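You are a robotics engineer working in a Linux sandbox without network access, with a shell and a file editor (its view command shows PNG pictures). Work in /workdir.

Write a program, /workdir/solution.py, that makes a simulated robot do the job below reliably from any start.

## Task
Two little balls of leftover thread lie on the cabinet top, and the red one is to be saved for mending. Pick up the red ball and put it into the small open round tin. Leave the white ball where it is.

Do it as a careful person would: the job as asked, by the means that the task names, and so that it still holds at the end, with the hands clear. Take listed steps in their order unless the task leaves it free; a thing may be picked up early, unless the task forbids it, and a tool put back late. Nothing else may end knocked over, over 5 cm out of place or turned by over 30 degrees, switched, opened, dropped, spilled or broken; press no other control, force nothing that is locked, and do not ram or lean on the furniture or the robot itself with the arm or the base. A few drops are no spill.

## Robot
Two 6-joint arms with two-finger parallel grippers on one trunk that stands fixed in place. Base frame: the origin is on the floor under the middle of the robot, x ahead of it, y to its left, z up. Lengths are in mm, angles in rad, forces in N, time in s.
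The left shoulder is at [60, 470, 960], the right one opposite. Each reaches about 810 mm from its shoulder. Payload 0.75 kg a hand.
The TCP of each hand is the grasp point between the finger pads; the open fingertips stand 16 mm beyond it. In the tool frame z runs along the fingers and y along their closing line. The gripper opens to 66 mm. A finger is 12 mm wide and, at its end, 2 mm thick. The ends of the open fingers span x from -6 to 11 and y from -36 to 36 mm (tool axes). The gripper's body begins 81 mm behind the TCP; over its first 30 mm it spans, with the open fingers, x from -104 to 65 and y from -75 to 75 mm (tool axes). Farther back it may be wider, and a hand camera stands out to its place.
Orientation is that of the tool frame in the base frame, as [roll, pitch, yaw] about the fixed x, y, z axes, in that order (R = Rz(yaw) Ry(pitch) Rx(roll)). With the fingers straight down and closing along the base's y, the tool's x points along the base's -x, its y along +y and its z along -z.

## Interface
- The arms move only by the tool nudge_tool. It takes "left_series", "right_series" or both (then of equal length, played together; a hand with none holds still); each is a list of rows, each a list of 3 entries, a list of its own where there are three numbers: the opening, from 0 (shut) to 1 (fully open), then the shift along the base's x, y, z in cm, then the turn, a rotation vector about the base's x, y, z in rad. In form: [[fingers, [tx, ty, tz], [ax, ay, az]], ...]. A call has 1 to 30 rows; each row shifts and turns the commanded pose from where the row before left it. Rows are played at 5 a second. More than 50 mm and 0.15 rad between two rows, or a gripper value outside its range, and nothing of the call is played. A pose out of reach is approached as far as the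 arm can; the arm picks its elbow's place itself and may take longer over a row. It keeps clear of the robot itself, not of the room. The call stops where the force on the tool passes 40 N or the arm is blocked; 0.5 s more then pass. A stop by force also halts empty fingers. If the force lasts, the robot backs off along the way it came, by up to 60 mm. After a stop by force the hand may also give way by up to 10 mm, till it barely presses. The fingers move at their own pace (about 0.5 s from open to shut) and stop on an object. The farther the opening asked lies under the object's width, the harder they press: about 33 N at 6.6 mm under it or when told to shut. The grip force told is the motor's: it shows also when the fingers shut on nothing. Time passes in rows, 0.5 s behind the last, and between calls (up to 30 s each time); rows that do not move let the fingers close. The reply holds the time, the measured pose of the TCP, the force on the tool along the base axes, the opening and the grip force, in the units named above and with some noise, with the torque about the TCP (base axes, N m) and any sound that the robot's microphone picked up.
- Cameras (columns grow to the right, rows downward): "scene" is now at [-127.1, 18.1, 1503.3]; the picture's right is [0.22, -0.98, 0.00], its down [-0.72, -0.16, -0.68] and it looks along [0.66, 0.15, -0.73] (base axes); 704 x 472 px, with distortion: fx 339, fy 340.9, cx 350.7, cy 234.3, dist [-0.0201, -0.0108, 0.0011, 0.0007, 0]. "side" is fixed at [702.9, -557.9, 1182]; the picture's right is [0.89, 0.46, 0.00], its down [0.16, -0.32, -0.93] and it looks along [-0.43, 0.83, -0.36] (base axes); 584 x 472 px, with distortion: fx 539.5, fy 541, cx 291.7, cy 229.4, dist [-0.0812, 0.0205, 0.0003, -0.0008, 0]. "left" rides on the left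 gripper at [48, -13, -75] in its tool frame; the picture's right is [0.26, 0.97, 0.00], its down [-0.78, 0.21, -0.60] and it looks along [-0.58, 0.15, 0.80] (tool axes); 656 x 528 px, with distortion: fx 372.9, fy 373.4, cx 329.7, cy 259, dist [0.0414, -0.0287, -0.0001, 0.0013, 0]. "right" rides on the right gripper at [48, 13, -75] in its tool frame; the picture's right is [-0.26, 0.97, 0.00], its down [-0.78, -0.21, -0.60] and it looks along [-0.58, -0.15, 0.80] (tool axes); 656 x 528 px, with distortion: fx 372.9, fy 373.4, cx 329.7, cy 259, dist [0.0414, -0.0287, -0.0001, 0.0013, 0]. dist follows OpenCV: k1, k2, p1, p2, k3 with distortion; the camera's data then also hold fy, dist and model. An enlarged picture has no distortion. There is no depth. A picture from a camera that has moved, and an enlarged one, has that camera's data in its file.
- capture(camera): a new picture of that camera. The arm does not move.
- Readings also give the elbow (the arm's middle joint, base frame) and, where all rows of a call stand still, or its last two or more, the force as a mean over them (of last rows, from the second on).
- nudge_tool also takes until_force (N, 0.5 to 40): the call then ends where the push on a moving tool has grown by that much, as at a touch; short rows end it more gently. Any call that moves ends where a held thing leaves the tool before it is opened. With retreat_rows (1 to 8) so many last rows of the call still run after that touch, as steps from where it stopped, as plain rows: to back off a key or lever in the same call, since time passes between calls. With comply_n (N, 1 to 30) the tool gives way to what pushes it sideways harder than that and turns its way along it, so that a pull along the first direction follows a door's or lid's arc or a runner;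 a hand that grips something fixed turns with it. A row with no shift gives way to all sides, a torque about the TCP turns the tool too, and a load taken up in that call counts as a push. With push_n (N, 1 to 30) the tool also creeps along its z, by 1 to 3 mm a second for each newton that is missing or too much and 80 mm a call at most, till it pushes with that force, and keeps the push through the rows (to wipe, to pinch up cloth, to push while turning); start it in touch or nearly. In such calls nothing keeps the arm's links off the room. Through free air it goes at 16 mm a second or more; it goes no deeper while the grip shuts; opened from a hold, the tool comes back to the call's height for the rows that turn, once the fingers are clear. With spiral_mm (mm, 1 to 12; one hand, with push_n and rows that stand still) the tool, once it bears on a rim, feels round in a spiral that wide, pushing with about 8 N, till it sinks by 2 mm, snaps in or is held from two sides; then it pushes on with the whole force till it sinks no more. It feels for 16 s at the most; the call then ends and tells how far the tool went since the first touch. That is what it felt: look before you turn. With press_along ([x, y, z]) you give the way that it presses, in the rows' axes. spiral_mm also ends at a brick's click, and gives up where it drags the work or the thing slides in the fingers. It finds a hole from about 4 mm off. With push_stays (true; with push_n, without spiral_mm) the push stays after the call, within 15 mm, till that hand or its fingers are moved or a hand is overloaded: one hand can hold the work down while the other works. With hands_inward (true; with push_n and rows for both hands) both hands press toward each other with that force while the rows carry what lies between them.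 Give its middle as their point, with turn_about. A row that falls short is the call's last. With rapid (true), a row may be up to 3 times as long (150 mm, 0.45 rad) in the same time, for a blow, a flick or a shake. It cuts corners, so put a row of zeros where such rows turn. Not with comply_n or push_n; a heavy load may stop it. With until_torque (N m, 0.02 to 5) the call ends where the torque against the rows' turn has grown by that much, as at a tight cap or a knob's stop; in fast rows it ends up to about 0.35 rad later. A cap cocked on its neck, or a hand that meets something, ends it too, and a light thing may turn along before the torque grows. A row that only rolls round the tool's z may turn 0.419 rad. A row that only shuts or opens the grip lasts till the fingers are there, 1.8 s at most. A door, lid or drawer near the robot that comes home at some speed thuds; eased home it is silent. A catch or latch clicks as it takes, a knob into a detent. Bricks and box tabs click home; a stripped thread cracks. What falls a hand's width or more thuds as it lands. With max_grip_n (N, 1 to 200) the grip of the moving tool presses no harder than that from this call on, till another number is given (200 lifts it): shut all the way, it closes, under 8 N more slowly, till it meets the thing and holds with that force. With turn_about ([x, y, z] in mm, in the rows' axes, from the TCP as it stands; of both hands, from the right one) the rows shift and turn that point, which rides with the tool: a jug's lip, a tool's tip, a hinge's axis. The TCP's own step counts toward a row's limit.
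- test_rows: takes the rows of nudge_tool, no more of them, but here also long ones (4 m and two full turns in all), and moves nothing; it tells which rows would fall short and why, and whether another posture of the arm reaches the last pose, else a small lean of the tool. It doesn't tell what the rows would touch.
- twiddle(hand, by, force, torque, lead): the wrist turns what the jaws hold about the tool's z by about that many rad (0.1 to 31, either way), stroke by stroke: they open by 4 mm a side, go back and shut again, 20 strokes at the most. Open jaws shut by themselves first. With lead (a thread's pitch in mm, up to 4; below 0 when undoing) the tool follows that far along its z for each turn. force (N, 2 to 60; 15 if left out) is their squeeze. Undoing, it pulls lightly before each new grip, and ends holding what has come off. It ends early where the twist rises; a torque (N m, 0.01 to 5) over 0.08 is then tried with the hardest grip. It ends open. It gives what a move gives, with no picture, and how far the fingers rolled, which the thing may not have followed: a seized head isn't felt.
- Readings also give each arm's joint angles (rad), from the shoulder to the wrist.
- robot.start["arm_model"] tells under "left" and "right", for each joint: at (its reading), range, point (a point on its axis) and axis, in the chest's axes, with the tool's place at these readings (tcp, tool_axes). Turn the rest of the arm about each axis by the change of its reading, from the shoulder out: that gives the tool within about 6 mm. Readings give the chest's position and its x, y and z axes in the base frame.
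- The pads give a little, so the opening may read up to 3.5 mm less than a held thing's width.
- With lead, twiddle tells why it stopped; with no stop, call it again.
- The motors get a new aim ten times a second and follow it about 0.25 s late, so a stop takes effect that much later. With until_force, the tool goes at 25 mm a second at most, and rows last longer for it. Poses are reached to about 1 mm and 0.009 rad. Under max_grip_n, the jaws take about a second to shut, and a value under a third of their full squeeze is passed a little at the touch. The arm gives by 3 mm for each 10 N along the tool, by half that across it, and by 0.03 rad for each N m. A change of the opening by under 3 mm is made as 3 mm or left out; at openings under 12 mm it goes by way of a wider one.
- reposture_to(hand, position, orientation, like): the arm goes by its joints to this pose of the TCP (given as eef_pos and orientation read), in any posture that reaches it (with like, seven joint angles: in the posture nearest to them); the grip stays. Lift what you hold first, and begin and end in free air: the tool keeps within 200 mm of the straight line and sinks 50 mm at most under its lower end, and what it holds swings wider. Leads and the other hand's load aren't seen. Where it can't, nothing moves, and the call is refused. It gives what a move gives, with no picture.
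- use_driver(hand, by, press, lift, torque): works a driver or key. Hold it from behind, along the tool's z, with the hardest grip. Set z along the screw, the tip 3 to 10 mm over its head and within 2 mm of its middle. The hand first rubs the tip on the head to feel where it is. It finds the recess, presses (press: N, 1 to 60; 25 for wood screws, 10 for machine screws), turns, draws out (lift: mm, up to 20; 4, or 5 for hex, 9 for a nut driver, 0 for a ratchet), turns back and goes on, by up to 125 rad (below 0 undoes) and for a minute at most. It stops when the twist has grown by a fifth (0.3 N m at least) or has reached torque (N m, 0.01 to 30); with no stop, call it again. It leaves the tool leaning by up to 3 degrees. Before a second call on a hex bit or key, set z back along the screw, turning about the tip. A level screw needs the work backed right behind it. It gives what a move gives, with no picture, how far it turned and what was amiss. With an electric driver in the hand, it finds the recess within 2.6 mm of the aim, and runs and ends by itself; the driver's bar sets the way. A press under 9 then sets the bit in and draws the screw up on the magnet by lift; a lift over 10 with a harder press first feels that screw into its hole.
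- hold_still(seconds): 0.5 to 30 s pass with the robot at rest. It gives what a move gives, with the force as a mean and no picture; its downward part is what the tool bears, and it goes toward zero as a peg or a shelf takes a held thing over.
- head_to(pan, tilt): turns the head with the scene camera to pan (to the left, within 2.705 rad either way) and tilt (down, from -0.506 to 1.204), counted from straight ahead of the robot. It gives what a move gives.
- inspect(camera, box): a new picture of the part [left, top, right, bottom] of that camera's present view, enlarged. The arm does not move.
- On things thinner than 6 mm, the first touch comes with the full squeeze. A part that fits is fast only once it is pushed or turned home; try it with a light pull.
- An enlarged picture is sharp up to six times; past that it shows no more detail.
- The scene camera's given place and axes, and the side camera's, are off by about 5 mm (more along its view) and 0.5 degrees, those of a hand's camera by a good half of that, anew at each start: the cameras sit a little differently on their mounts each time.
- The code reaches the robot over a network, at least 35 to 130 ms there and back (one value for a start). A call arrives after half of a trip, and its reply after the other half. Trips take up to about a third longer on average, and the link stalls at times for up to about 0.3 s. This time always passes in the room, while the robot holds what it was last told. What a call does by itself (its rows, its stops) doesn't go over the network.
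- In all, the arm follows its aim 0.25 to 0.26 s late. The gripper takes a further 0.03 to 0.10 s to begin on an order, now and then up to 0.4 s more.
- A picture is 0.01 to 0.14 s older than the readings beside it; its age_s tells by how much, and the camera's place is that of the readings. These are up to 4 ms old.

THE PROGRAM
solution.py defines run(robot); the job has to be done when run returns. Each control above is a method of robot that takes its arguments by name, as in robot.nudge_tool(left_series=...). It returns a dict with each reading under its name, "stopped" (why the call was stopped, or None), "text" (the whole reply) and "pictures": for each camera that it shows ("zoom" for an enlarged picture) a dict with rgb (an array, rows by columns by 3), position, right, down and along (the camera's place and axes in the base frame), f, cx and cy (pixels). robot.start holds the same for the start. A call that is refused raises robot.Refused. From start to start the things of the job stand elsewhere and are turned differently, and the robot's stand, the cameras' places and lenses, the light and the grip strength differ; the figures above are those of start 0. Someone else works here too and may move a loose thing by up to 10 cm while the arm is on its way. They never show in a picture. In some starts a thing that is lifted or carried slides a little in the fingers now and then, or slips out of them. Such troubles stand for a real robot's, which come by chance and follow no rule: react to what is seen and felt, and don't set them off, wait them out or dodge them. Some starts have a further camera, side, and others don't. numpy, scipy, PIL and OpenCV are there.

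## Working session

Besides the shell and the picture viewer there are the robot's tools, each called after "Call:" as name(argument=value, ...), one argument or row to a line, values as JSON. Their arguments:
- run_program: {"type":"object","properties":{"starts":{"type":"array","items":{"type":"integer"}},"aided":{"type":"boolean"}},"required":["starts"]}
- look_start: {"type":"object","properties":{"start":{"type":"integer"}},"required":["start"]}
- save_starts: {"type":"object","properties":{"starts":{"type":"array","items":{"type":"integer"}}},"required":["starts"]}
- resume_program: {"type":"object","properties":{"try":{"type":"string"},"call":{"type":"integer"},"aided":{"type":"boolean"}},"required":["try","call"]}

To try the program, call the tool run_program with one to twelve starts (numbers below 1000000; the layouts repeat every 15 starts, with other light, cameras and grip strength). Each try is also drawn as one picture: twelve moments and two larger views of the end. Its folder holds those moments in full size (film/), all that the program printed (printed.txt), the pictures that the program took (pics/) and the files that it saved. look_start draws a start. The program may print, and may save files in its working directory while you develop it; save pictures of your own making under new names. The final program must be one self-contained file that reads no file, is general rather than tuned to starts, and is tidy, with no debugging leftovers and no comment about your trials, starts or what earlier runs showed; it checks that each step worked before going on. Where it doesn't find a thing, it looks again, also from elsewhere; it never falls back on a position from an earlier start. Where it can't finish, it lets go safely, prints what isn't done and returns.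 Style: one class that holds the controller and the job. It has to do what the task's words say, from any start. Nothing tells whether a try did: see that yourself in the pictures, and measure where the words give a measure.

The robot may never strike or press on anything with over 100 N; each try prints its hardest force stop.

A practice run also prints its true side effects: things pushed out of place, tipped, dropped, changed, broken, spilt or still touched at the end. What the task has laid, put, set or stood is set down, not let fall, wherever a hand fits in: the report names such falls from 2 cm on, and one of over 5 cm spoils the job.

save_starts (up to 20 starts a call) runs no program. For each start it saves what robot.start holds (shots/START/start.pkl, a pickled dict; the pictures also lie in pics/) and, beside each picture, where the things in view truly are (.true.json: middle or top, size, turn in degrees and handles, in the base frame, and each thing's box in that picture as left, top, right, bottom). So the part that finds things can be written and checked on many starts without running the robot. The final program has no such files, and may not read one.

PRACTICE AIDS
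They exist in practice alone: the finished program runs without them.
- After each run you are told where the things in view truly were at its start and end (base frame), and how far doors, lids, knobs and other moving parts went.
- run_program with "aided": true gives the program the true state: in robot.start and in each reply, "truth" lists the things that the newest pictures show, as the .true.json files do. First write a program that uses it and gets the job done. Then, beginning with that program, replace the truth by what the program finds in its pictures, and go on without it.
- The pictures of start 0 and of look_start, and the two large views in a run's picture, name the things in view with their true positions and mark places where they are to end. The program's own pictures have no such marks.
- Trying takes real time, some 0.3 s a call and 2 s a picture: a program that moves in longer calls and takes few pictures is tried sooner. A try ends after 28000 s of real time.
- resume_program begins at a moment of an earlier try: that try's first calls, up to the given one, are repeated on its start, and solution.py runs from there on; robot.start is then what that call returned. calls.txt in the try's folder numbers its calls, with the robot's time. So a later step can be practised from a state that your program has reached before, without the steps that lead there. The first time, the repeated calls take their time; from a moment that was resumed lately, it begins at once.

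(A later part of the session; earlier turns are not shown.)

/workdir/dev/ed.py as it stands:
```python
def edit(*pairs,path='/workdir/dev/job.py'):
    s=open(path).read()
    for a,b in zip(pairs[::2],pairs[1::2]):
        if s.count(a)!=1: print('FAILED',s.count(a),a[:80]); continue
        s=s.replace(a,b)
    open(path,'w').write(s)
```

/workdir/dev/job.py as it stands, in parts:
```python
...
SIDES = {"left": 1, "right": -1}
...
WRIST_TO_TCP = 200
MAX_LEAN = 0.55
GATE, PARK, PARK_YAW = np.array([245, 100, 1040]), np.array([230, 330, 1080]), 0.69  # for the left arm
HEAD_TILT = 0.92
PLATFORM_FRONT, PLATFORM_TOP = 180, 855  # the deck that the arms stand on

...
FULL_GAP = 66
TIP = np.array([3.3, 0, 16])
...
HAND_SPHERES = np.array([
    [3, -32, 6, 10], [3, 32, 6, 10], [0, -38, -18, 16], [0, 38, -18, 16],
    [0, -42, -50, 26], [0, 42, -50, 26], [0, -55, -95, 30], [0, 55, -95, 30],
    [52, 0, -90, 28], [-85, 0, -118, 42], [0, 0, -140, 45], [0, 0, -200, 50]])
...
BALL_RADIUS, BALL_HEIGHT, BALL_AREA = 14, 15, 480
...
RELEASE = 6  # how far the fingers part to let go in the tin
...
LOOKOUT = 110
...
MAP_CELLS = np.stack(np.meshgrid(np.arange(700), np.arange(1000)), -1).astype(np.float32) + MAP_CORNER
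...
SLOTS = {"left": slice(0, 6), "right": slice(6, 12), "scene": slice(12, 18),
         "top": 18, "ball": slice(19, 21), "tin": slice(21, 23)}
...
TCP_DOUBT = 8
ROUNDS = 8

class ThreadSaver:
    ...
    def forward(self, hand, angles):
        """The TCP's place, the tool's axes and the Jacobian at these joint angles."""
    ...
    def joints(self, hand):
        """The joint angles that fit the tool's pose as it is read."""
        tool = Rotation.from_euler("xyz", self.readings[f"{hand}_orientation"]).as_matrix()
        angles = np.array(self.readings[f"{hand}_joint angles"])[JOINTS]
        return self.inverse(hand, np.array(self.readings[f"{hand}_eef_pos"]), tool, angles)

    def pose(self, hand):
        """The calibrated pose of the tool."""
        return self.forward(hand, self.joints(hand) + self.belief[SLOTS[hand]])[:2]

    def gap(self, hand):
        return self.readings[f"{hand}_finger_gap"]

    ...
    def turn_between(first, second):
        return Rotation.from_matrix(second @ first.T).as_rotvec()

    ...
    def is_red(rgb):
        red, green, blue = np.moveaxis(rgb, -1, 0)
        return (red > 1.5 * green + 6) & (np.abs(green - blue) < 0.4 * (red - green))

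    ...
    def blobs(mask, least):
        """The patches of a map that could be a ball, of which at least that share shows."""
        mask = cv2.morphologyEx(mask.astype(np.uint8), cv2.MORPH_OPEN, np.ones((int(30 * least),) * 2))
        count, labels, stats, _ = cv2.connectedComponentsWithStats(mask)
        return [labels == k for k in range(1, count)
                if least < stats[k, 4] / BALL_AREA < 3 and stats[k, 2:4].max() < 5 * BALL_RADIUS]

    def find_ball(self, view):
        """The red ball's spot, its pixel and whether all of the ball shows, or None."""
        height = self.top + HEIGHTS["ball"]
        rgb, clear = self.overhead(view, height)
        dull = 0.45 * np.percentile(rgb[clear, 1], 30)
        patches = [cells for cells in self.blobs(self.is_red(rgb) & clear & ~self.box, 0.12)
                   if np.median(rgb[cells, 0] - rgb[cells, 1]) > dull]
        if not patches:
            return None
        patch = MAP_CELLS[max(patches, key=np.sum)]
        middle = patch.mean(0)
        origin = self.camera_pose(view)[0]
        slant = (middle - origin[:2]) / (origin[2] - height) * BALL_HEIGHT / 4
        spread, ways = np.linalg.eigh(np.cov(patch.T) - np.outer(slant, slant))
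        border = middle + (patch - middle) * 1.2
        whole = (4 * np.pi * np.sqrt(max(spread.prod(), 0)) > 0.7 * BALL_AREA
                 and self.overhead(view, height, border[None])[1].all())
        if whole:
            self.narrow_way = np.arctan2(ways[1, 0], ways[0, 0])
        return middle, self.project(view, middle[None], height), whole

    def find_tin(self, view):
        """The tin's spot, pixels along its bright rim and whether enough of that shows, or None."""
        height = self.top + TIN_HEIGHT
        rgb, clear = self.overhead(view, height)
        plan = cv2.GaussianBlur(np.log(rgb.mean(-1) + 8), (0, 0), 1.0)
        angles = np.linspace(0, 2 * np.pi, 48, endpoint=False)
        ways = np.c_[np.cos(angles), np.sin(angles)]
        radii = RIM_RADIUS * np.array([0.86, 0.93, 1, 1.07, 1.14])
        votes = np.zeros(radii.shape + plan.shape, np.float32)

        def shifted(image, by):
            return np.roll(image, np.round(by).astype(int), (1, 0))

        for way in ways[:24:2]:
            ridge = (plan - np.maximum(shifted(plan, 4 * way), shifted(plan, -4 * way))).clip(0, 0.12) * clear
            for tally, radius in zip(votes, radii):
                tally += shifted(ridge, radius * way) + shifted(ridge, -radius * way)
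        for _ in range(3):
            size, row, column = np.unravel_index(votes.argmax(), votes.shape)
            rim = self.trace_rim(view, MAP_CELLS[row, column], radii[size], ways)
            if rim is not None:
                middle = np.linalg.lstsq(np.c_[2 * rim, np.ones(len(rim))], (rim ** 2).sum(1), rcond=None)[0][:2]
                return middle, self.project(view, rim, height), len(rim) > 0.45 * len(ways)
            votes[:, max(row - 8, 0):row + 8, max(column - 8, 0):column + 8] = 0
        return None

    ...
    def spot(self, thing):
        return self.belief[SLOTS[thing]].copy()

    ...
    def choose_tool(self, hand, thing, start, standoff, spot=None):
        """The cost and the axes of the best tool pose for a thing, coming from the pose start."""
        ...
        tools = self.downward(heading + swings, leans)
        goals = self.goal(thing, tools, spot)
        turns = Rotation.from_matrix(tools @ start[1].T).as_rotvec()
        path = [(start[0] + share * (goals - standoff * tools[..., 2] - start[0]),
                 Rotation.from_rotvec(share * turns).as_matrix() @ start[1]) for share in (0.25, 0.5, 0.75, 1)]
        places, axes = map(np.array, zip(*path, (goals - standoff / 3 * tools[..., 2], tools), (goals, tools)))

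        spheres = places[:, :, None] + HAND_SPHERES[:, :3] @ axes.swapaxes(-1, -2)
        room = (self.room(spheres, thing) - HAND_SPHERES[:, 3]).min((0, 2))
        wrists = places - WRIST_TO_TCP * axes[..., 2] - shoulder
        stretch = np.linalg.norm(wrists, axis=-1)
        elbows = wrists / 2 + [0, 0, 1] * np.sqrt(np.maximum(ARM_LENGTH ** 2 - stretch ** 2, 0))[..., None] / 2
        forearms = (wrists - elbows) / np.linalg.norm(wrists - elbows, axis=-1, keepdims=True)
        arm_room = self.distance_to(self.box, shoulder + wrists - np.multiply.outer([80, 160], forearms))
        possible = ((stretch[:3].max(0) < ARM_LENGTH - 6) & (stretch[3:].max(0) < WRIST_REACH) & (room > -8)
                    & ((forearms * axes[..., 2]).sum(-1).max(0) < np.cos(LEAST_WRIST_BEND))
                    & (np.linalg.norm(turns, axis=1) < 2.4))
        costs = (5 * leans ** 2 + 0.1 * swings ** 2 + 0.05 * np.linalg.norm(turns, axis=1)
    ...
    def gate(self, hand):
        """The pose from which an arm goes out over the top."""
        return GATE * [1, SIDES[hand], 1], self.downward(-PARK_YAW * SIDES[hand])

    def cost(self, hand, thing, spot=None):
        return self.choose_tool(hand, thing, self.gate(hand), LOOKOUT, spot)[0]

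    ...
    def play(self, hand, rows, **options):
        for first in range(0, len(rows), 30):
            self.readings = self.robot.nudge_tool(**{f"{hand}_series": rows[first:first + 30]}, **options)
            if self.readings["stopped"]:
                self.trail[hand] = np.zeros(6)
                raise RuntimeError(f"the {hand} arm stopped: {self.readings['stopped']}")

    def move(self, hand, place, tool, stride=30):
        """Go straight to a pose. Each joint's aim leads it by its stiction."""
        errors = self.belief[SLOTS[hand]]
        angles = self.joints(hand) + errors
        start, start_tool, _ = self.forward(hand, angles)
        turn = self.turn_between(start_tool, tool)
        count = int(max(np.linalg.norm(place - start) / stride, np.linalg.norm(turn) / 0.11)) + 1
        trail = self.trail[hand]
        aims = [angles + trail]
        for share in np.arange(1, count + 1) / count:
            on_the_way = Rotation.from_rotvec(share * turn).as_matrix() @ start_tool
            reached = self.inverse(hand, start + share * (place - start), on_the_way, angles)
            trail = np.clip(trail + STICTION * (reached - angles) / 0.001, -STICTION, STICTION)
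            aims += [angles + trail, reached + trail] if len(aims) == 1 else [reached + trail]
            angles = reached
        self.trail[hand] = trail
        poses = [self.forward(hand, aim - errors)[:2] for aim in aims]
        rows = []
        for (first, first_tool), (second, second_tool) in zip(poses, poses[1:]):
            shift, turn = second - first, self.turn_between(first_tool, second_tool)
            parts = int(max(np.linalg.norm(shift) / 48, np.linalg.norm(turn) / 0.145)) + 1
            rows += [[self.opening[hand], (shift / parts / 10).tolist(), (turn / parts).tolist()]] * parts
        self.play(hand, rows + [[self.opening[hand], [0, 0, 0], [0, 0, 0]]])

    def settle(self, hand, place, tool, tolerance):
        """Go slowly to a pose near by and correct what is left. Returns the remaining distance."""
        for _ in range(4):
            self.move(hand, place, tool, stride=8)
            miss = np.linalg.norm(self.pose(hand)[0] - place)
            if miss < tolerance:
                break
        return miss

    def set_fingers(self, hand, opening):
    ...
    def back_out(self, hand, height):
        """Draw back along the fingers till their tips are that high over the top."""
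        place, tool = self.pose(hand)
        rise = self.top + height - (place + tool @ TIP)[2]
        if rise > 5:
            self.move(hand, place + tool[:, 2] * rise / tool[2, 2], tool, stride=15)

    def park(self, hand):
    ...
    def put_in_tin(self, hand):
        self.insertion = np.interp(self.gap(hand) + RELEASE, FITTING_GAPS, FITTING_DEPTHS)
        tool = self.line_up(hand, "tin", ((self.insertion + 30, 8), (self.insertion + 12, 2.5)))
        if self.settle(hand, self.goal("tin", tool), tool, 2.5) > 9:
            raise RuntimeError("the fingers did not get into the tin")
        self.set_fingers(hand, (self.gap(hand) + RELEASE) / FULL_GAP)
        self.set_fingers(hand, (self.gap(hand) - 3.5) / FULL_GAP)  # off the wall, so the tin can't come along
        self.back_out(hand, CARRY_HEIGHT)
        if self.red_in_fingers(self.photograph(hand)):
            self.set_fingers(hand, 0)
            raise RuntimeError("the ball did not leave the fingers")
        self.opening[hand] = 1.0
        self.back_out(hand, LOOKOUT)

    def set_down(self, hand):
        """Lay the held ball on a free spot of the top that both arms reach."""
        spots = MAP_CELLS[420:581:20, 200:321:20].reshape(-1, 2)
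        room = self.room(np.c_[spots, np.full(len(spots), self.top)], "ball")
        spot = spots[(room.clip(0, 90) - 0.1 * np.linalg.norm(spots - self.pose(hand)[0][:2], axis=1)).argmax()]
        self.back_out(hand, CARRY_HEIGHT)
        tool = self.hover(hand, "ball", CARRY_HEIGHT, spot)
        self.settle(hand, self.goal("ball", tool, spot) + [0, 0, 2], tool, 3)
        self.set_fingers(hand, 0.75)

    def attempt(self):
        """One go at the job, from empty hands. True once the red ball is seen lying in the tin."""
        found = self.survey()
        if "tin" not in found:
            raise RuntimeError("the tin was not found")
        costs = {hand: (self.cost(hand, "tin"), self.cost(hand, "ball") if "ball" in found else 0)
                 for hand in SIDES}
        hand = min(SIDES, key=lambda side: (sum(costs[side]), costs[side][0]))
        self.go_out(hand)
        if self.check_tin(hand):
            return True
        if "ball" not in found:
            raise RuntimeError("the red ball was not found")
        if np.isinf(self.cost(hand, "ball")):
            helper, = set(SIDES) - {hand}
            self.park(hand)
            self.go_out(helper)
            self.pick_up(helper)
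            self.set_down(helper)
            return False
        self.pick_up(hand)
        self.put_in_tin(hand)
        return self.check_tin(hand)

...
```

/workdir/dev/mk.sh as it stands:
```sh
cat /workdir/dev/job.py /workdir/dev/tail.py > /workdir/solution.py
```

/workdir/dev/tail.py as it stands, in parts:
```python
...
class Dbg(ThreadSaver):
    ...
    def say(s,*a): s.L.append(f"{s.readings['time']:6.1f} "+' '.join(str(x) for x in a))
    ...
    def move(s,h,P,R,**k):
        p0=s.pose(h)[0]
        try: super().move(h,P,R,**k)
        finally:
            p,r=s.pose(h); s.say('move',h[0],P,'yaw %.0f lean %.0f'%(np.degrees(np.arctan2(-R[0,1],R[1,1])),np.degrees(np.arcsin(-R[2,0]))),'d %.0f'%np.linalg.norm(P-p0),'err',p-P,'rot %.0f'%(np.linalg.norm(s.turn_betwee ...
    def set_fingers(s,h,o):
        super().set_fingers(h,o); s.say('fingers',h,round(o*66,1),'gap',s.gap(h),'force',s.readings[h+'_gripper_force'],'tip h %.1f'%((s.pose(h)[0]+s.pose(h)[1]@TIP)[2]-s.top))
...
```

View /workdir/dev/m1.png

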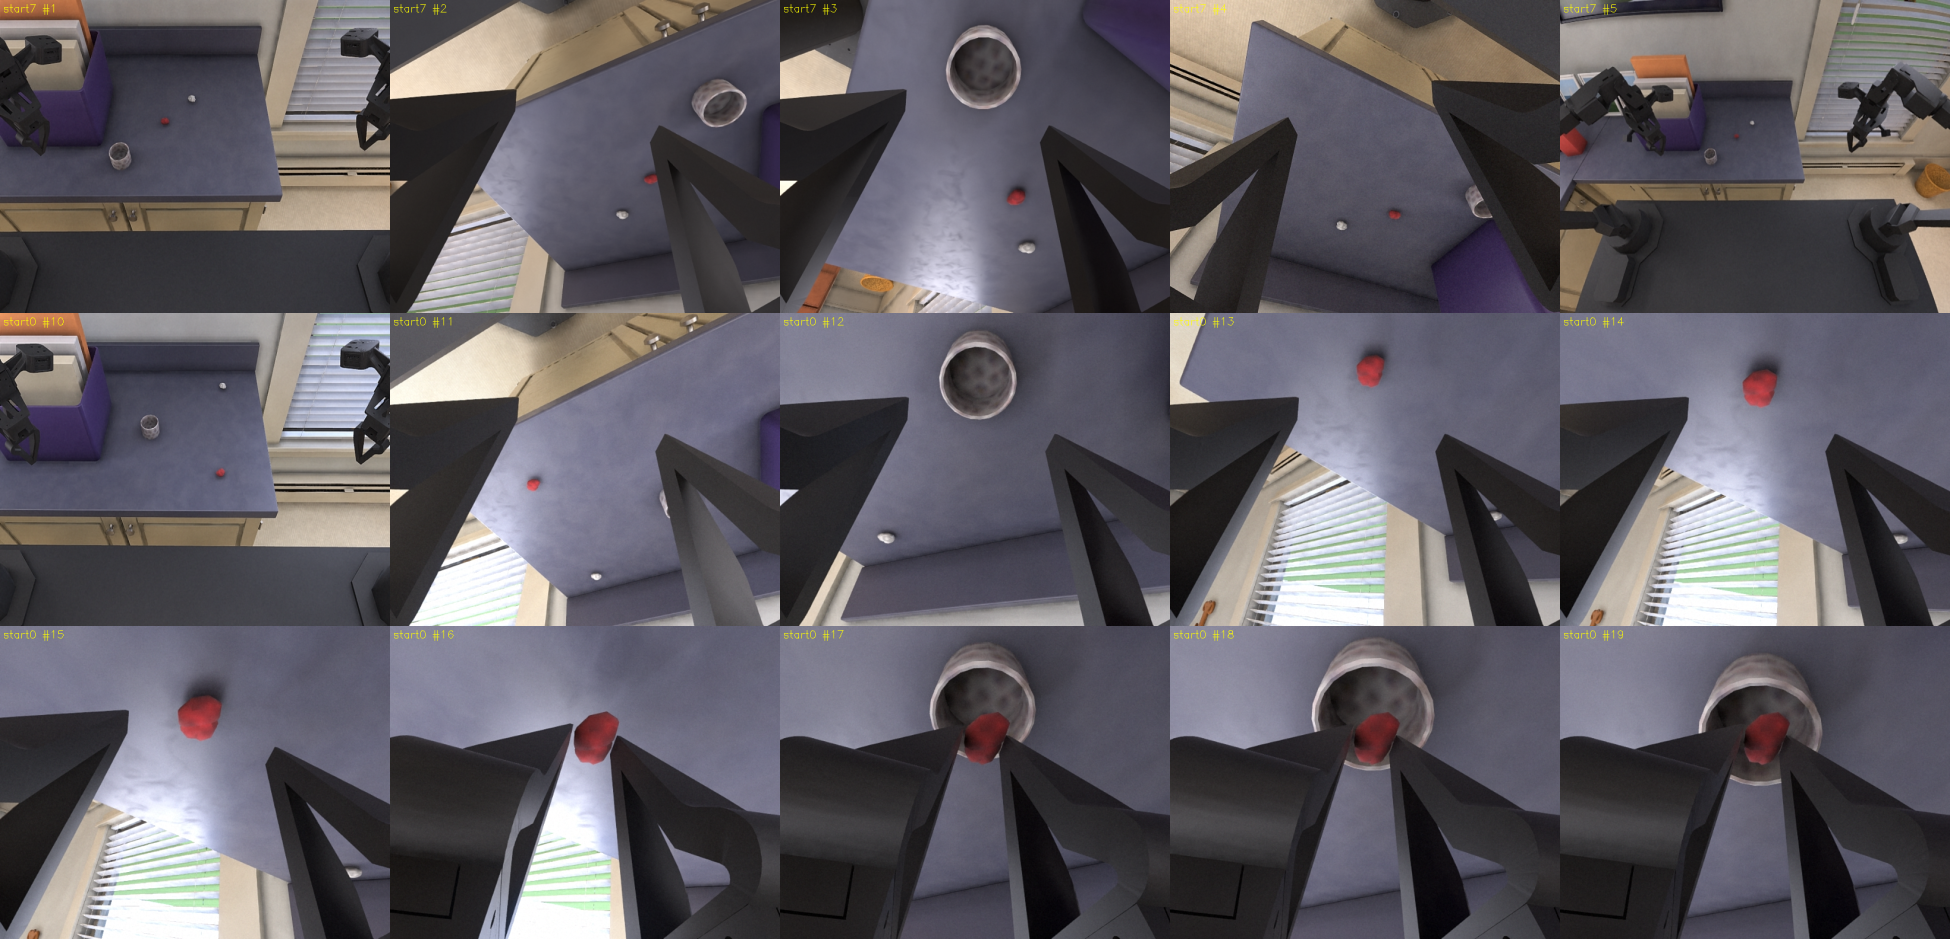

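```bash
cd /workdir && python3 - <<'EOF'
import sys; sys.path.insert(0,'/workdir/dev')
from ed import edit
edit('''        dull = 0.45 * np.percentile(rgb[clear, 1], 30)
        patches = [cells for cells in self.blobs(self.is_red(rgb) & clear & ~self.box, 0.12)
                   if np.median(rgb[cells, 0] - rgb[cells, 1]) > dull]
        if not patches:
            return None
        patch = MAP_CELLS[max(patches, key=np.sum)]
''','''        dull, patches = 0.45 * np.percentile(rgb[clear, 1], 30), []
        for cells in self.blobs(self.is_red(rgb) & clear & ~self.box, 0.12):
            red, green, blue = np.median(rgb[cells], 0)
            if red - green > dull and red > 1.8 * green and green - blue < 0.12 * (red - green):
                patches.append(MAP_CELLS[cells])
        if not patches:
            return None
        patch = min(patches, key=lambda spots: abs(np.log(len(spots) / BALL_AREA))
                    + np.linalg.norm(spots.mean(0) - self.spot("ball")) / 400)
''',
'MAX_LEAN = 0.55','MAX_LEAN = 0.9',
'''        room = (self.room(spheres, thing) - HAND_SPHERES[:, 3]).min((0, 2))
''','''        over_top = np.where(HAND_SPHERES[:, 2] < -30, spheres[..., 2] - self.top, np.inf)
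        room = (np.minimum(self.room(spheres, thing), over_top) - HAND_SPHERES[:, 3]).min((0, 2))
''',
'''            if self.readings["stopped"]:
                self.trail[hand] = np.zeros(6)
                raise RuntimeError(f"the {hand} arm stopped: {self.readings['stopped']}")
''','''            stop = self.readings["stopped"]
            if stop:
                self.trail[hand] = np.zeros(6)
                if self.opening[hand] > 0 and "left the tool" in stop:
                    return  # as it should, once the fingers are open
                raise RuntimeError(f"the {hand} arm {stop}")

    def follow(self, hand, aims):
        """Lead the arm's aim through these joint angles."""
        poses = [self.forward(hand, aim - self.belief[SLOTS[hand]])[:2] for aim in aims]
        rows = []
        for (first, first_tool), (second, second_tool) in zip(poses, poses[1:]):
            shift, turn = second - first, self.turn_between(first_tool, second_tool)
            parts = int(max(np.linalg.norm(shift) / 48, np.linalg.norm(turn) / 0.145)) + 1
            rows += [[self.opening[hand], (shift / parts / 10).tolist(), (turn / parts).tolist()]] * parts
        self.play(hand, rows + [[self.opening[hand], [0, 0, 0], [0, 0, 0]]])
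''',
'''        errors = self.belief[SLOTS[hand]]
        angles = self.joints(hand) + errors
        start, start_tool''','''        angles = self.joints(hand) + self.belief[SLOTS[hand]]
        start, start_tool''',
'''        poses = [self.forward(hand, aim - errors)[:2] for aim in aims]
        rows = []
        for (first, first_tool), (second, second_tool) in zip(poses, poses[1:]):
            shift, turn = second - first, self.turn_between(first_tool, second_tool)
            parts = int(max(np.linalg.norm(shift) / 48, np.linalg.norm(turn) / 0.145)) + 1
            rows += [[self.opening[hand], (shift / parts / 10).tolist(), (turn / parts).tolist()]] * parts
        self.play(hand, rows + [[self.opening[hand], [0, 0, 0], [0, 0, 0]]])
''','''        self.follow(hand, aims)
''',
'''        """Go slowly to a pose near by and correct what is left. Returns the remaining distance."""
        for _ in range(4):
            self.move(hand, place, tool, stride=8)
            miss = np.linalg.norm(self.pose(hand)[0] - place)
            if miss < tolerance:
                break
        return miss
''','''        """Come slowly along the fingers to a pose and rest there. Returns the distance that is left."""
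        self.move(hand, place - 8 * tool[:, 2], tool, stride=8)
        for _ in range(3):
            self.move(hand, place, tool, stride=4)
            if np.linalg.norm(self.pose(hand)[0] - place) < tolerance:
                break
        angles = self.joints(hand) + self.belief[SLOTS[hand]]
        trail, self.trail[hand] = self.trail[hand], np.zeros(6)
        self.follow(hand, [angles + trail, angles])
        return np.linalg.norm(self.pose(hand)[0] - place)
''',
'''        place, tool = self.pose(hand)
        rise = self.top + height - (place + tool @ TIP)[2]
        if rise > 5:
            self.move(hand, place + tool[:, 2] * rise / tool[2, 2], tool, stride=15)
''','''        for _ in range(3):
            place, tool = self.pose(hand)
            rise = self.top + height - (place + tool @ TIP)[2]
            if rise < 10:
                return
            self.move(hand, place + tool[:, 2] * rise / tool[2, 2], tool, stride=12)
        raise RuntimeError(f"the {hand} hand did not come up")
''',
'''        self.set_fingers(hand, (self.gap(hand) + RELEASE) / FULL_GAP)
        self.set_fingers(hand, (self.gap(hand) - 3.5) / FULL_GAP)  # off the wall, so the tin can't come along
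''','''        wide = self.gap(hand) + RELEASE
        for _ in range(3):
            self.set_fingers(hand, wide / FULL_GAP)
            parted = self.gap(hand) > wide - 1.5
            self.set_fingers(hand, (self.gap(hand) - 3.5) / FULL_GAP)  # off the wall, or the tin may come along
            if parted:
                break
            self.move(hand, self.pose(hand)[0] - 4 * tool[:, 2], tool)
''',
'''        spots = MAP_CELLS[420:581:20, 200:321:20].reshape(-1, 2)
''','''        spots = HANDOVER + np.mgrid[-50:51:10, -80:81:10].reshape(2, -1).T
''',
'''np.linalg.norm(spots - self.pose(hand)[0][:2], axis=1)).argmax()]''','''np.linalg.norm(spots - HANDOVER, axis=1)).argmax()]''',
'HEAD_TILT = 0.92\n','HANDOVER = np.array([400, 0])  # both arms reach round here\nHEAD_TILT = 0.92\n',
'''        if np.isinf(self.cost(hand, "ball")):
            helper, = set(SIDES) - {hand}
''','''        helper, = set(SIDES) - {hand}
        if self.cost(hand, "ball") > self.cost(helper, "ball") + HANDOVER_COST:
''',
'ROUNDS = 8','HANDOVER_COST = 2\nROUNDS = 8',
'''        hand = min(SIDES, key=lambda side: (sum(costs[side]), costs[side][0]))
''','''        hand = min(SIDES, key=lambda side: costs[side][0] + min(
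            costs[side][1], min(cost[1] for cost in costs.values()) + HANDOVER_COST, 100))
''',
"def cost(self, hand, thing, spot=None):\n        return self.choose_tool(hand, thing, self.gate(hand), LOOKOUT, spot)[0]","def cost(self, hand, thing):\n        return self.choose_tool(hand, thing, self.gate(hand), LOOKOUT)[0]")
edit('''    def set_fingers(s''','''    def settle(s,h,P,R,t):
        m=super().settle(h,P,R,t); s.say('settled',s.pose(h)[0]-P); return m
    def set_fingers(s''',path='/workdir/dev/tail.py')
EOF
sh dev/mk.sh; python3 dev/t4.py
```

```text
 0 ball [562.0, -55.0] tin [565. 150.] box [450. 305.] | l ball 2.96 y-35 l43 | l tin 0.12 y-38 l9 | r ball 0.91 y22 l20 | r tin inf
 1 ball [426.0, 54.0] tin [427. 229.] box [450. 305.] | l ball 0.16 y9 l-0 | l tin 0.02 y-50 l-0 | r ball 0.52 y32 l17 | r tin inf
 2 ball [427.0, -112.0] tin [ 505. -151.] box [400. 255.] | l ball 1.74 y-41 l32 | l tin inf | r ball 0.11 y-2 l-0 | r tin 0.00 y41 l-0
 3 ball [300.0, -155.0] tin [247.  57.] box [350. 305.] | l ball 1.48 y-92 l26 | l tin 0.07 y-26 l-3 | r ball 0.01 y41 l-0 | r tin 0.16 y25 l-0
 4 ball [329.0, -99.0] tin [416. -60.] box [350. 255.] | l ball 1.08 y-36 l14 | l tin 0.47 y-50 l17 | r ball 0.02 y60 l-0 | r tin 0.00 y43 l-0
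 5 ball [426.0, -166.0] tin [432. -71.] box None | l ball inf | l tin 0.82 y-50 l23 | r ball 0.42 y34 l6 | r tin 0.00 y41 l-0
 6 ball [248.0, -11.0] tin [349. -24.] box [350. 255.] | l ball 0.32 y-40 l-9 | l tin 0.02 y-48 l3 | r ball 0.67 y148 l9 | r tin 0.01 y40 l-0
 7 ball [539.0, 108.0] tin [405. 235.] box [450. 305.] | l ball 0.15 y-20 l9 | l tin 0.06 y-69 l-0 | r ball inf | r tin inf
 8 ball [297.0, -128.0] tin [363. 103.] box [400. 255.] | l ball 0.48 y-68 l17 | l tin 0.00 y-39 l-0 | r ball 0.13 y101 l-0 | r tin 0.64 y56 l20
 9 ball [508.0, -190.0] tin [ 450. -124.] box None | l ball inf | l tin 2.49 y-51 l40 | r ball 0.40 y-2 l-3 | r tin 0.00 y42 l-0
10 ball [279.0, -126.0] tin [387. -86.] box [400. 255.] | l ball 0.63 y-104 l17 | l tin 0.63 y-54 l20 | r ball 0.01 y52 l-0 | r tin 0.00 y44 l-0
11 ball [632, -160] tin [528. -13.] box [400. 205.] | l ball inf | l tin 1.04 y-46 l26 | r ball 0.67 y6 l20 | r tin 0.82 y44 l23
12 ball [425.0, 11.0] tin [472. 166.] box [450. 255.] | l ball 0.23 y-103 l6 | l tin 0.03 y-48 l-3 | r ball 0.13 y59 l9 | r tin inf
13 ball [512.0, 3.0] tin [616. 100.] box None | l ball 0.76 y-69 l20 | l tin 1.04 y-34 l26 | r ball 0.83 y58 l20 | r tin inf
14 ball [314.0, -111.0] tin [ 479. -149.] box [350. 255.] | l ball 0.36 y-84 l14 | l tin inf | r ball 0.09 y89 l-0 | r tin 0.00 y37 l-0
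0.011861801147460938
```

Call:
run_program(
  starts=[8,9,10,11,12,13,14,15],
)

```text
start 8: the program ran to its end; ended at 106 s after 75 calls; force stops 0; side effects: none; picture: runs/009_start8/film.png
truly, at the start (base frame, mm): thread tangle middle [297.0, -128.0, 779.0], turned 108.0 degrees; snap tin top [363.0, 103.0, 776.0], turned -158.0 degrees; snap tin middle [363.0, 103.0, 792.0], turned -158.0 degrees; thread tangle middle [533.0, -160.0, 779.0], turned -90.0 degrees; pattern binder middle [500.0, 410.0, 903.0], turned -90.0 degrees; pattern binder middle [550.0, 410.0, 913.0], turned -90.0 degrees; file box middle [520.0, 410.0, 872.0], turned -90.0 degrees; pattern binder middle [600.0, 410.0, 948.0], turned -90.0 degrees
truly, at the end (base frame, mm): thread tangle middle [360.0, 107.0, 783.0], turned 53.0 degrees; snap tin top [363.0, 103.0, 776.0], turned -158.0 degrees; pattern binder middle [500.0, 410.0, 903.0], turned -90.0 degrees; pattern binder middle [550.0, 410.0, 913.0], turned -90.0 degrees; file box middle [520.0, 410.0, 872.0], turned -90.0 degrees; snap tin middle [363.0, 103.0, 792.0], turned -158.0 degrees; pattern binder middle [600.0, 410.0, 948.0], turned -90.0 degrees
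truly, parts that move: right credenza door turns from 0 (shut) to 105 (open) degrees: 0 at the start, 0 to 0 on the way, 0 at the end
SETBACK 37.7 the tin is not where it was
Done: the red ball lies in the tin.

start 9: the program ran to its end; ended at 62 s after 46 calls; force stops 0; side effects: none; picture: runs/009_start9/film.png
truly, at the start (base frame, mm): thread tangle middle [508.0, -190.0, 779.0], turned -141.0 degrees; snap tin top [450.0, -124.0, 776.0], turned -11.0 degrees; snap tin middle [450.0, -124.0, 792.0], turned -11.0 degrees; thread tangle middle [580.0, -261.0, 779.0], turned -90.0 degrees
truly, at the end (base frame, mm): thread tangle middle [449.0, -123.0, 783.0], turned -81.0 degrees; snap tin top [450.0, -124.0, 776.0], turned -11.0 degrees; pattern binder middle [500.0, 410.0, 903.0], turned -90.0 degrees; pattern binder middle [550.0, 410.0, 913.0], turned -90.0 degrees; file box middle [520.0, 410.0, 872.0], turned -90.0 degrees; pattern binder middle [600.0, 410.0, 948.0], turned -90.0 degrees; snap tin middle [450.0, -124.0, 792.0], turned -11.0 degrees
truly, parts that move: right credenza door turns from 0 (shut) to 105 (open) degrees: 0 at the start, 0 to 0 on the way, 0 at the end
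Done: the red ball lies in the tin.

start 10: the program ran to its end; ended at 54 s after 40 calls; force stops 0; side effects: none; picture: runs/009_start10/film.png
truly, at the start (base frame, mm): thread tangle middle [279.0, -126.0, 779.0], turned -125.0 degrees; snap tin top [387.0, -86.0, 776.0], turned 22.0 degrees; snap tin middle [387.0, -86.0, 792.0], turned 22.0 degrees; thread tangle middle [471.0, -160.0, 779.0], turned -90.0 degrees; pattern binder middle [500.0, 410.0, 903.0], turned -90.0 degrees; pattern binder middle [550.0, 410.0, 913.0], turned -90.0 degrees; file box middle [520.0, 410.0, 872.0], turned -90.0 degrees; pattern binder middle [600.0, 410.0, 948.0], turned -90.0 degrees
truly, at the end (base frame, mm): thread tangle middle [386.0, -86.0, 783.0], turned -88.0 degrees; snap tin top [387.0, -86.0, 776.0], turned 22.0 degrees; pattern binder middle [500.0, 410.0, 903.0], turned -90.0 degrees; pattern binder middle [550.0, 410.0, 913.0], turned -90.0 degrees; file box middle [520.0, 410.0, 872.0], turned -90.0 degrees; pattern binder middle [600.0, 410.0, 948.0], turned -90.0 degrees; snap tin middle [387.0, -86.0, 792.0], turned 22.0 degrees; thread tangle middle [471.0, -160.0, 779.0], turned -90.0 degrees
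truly, parts that move: right credenza door turns from 0 (shut) to 105 (open) degrees: 0 at the start, 0 to 0 on the way, 0 at the end
Done: the red ball lies in the tin.

start 11: the program ran to its end; ended at 55 s after 40 calls; force stops 0; side effects: none; picture: runs/009_start11/film.png
truly, at the start (base frame, mm): thread tangle middle [622.0, -150.0, 779.0], turned -90.0 degrees; snap tin top [528.0, -13.0, 776.0], turned -36.0 degrees; snap tin middle [528.0, -13.0, 792.0], turned -36.0 degrees; pattern binder middle [500.0, 360.0, 903.0], turned -90.0 degrees; pattern binder middle [550.0, 360.0, 913.0], turned -90.0 degrees; file box middle [520.0, 360.0, 872.0], turned -90.0 degrees; pattern binder middle [600.0, 360.0, 948.0], turned -90.0 degrees
truly, at the end (base frame, mm): thread tangle middle [533.0, -14.0, 783.0], turned -85.0 degrees; snap tin top [527.0, -15.0, 776.0], turned -36.0 degrees; pattern binder middle [500.0, 360.0, 903.0], turned -90.0 degrees; pattern binder middle [550.0, 360.0, 913.0], turned -90.0 degrees; file box middle [520.0, 360.0, 872.0], turned -90.0 degrees; pattern binder middle [600.0, 360.0, 948.0], turned -90.0 degrees
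Done: the red ball lies in the tin.

start 12: the program ran to its end; ended at 60 s after 41 calls; force stops 0; side effects: none; picture: runs/009_start12/film.png
truly, at the start (base frame, mm): thread tangle middle [425.0, 11.0, 779.0], turned -118.0 degrees; snap tin top [472.0, 166.0, 776.0], turned 45.0 degrees; snap tin middle [472.0, 166.0, 792.0], turned 45.0 degrees; pattern binder middle [550.0, 410.0, 903.0], turned -90.0 degrees; pattern binder middle [600.0, 410.0, 913.0], turned -90.0 degrees; file box middle [570.0, 410.0, 872.0], turned -90.0 degrees; pattern binder middle [650.0, 410.0, 948.0], turned -90.0 degrees; thread tangle middle [630.0, -69.0, 779.0], turned -90.0 degrees
truly, at the end (base frame, mm): thread tangle middle [469.0, 169.0, 783.0], turned -168.0 degrees; snap tin top [472.0, 166.0, 776.0], turned 45.0 degrees; pattern binder middle [550.0, 410.0, 903.0], turned -90.0 degrees; pattern binder middle [600.0, 410.0, 913.0], turned -90.0 degrees; snap tin middle [472.0, 166.0, 792.0], turned 45.0 degrees; file box middle [570.0, 410.0, 872.0], turned -90.0 degrees; pattern binder middle [650.0, 410.0, 948.0], turned -90.0 degrees
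truly, parts that move: right credenza door turns from 0 (shut) to 105 (open) degrees: 0 at the start, 0 to 0 on the way, 0 at the end
Done: the red ball lies in the tin.

start 13: the program ran to its end; ended at 125 s after 79 calls; force stops 0; side effects: none; picture: runs/009_start13/film.png
truly, at the start (base frame, mm): thread tangle middle [512.0, 3.0, 779.0], turned -91.0 degrees; snap tin top [616.0, 100.0, 776.0], turned -90.0 degrees; snap tin middle [616.0, 100.0, 792.0], turned -90.0 degrees; thread tangle middle [696.0, -110.0, 779.0], turned -90.0 degrees
truly, at the end (base frame, mm): thread tangle middle [620.0, 98.0, 783.0], turned 25.0 degrees; snap tin top [612.0, 103.0, 776.0], turned -88.0 degrees; pattern binder middle [500.0, 460.0, 903.0], turned -90.0 degrees; pattern binder middle [550.0, 460.0, 913.0], turned -90.0 degrees; file box middle [520.0, 460.0, 872.0], turned -90.0 degrees; pattern binder middle [600.0, 460.0, 948.0], turned -90.0 degrees
truly, parts that move: right credenza door turns from 0 (shut) to 105 (open) degrees: 0 at the start, 0 to 0 on the way, 0 at the end
SETBACK 40.8 the tin is not where it was
Done: the red ball lies in the tin.

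start 14: the program ran to its end; ended at 57 s after 40 calls; force stops 0; side effects: none; picture: runs/009_start14/film.png
truly, at the start (base frame, mm): thread tangle middle [314.0, -111.0, 779.0], turned -85.0 degrees; snap tin top [479.0, -149.0, 776.0], turned 30.0 degrees; snap tin middle [479.0, -149.0, 792.0], turned 30.0 degrees; thread tangle middle [530.0, -262.0, 779.0], turned -90.0 degrees; pattern binder middle [450.0, 410.0, 903.0], turned -90.0 degrees; pattern binder middle [500.0, 410.0, 913.0], turned -90.0 degrees; file box middle [470.0, 410.0, 872.0], turned -90.0 degrees; pattern binder middle [550.0, 410.0, 948.0], turned -90.0 degrees
truly, at the end (base frame, mm): thread tangle middle [481.0, -148.0, 783.0], turned -84.0 degrees; snap tin top [479.0, -149.0, 776.0], turned 30.0 degrees; pattern binder middle [450.0, 410.0, 903.0], turned -90.0 degrees; pattern binder middle [500.0, 410.0, 913.0], turned -90.0 degrees; file box middle [470.0, 410.0, 872.0], turned -90.0 degrees; pattern binder middle [550.0, 410.0, 948.0], turned -90.0 degrees; snap tin middle [479.0, -149.0, 792.0], turned 30.0 degrees; thread tangle middle [530.0, -262.0, 779.0], turned -90.0 degrees
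Done: the red ball lies in the tin.

start 15: the program ran to its end; ended at 58 s after 40 calls; force stops 0; side effects: none; picture: runs/009_start15/film.png
truly, at the start (base frame, mm): thread tangle middle [562.0, -55.0, 779.0], turned 164.0 degrees; snap tin top [565.0, 150.0, 776.0], turned 10.0 degrees; snap tin middle [565.0, 150.0, 792.0], turned 10.0 degrees; pattern binder middle [550.0, 460.0, 903.0], turned -90.0 degrees; pattern binder middle [600.0, 460.0, 913.0], turned -90.0 degrees; file box middle [570.0, 460.0, 872.0], turned -90.0 degrees; pattern binder middle [650.0, 460.0, 948.0], turned -90.0 degrees
truly, at the end (base frame, mm): thread tangle middle [556.0, 154.0, 783.0], turned -170.0 degrees; snap tin top [563.0, 150.0, 776.0], turned 12.0 degrees; pattern binder middle [550.0, 460.0, 903.0], turned -90.0 degrees; pattern binder middle [600.0, 460.0, 913.0], turned -90.0 degrees; file box middle [570.0, 460.0, 872.0], turned -90.0 degrees
Done: the red ball lies in the tin.
```

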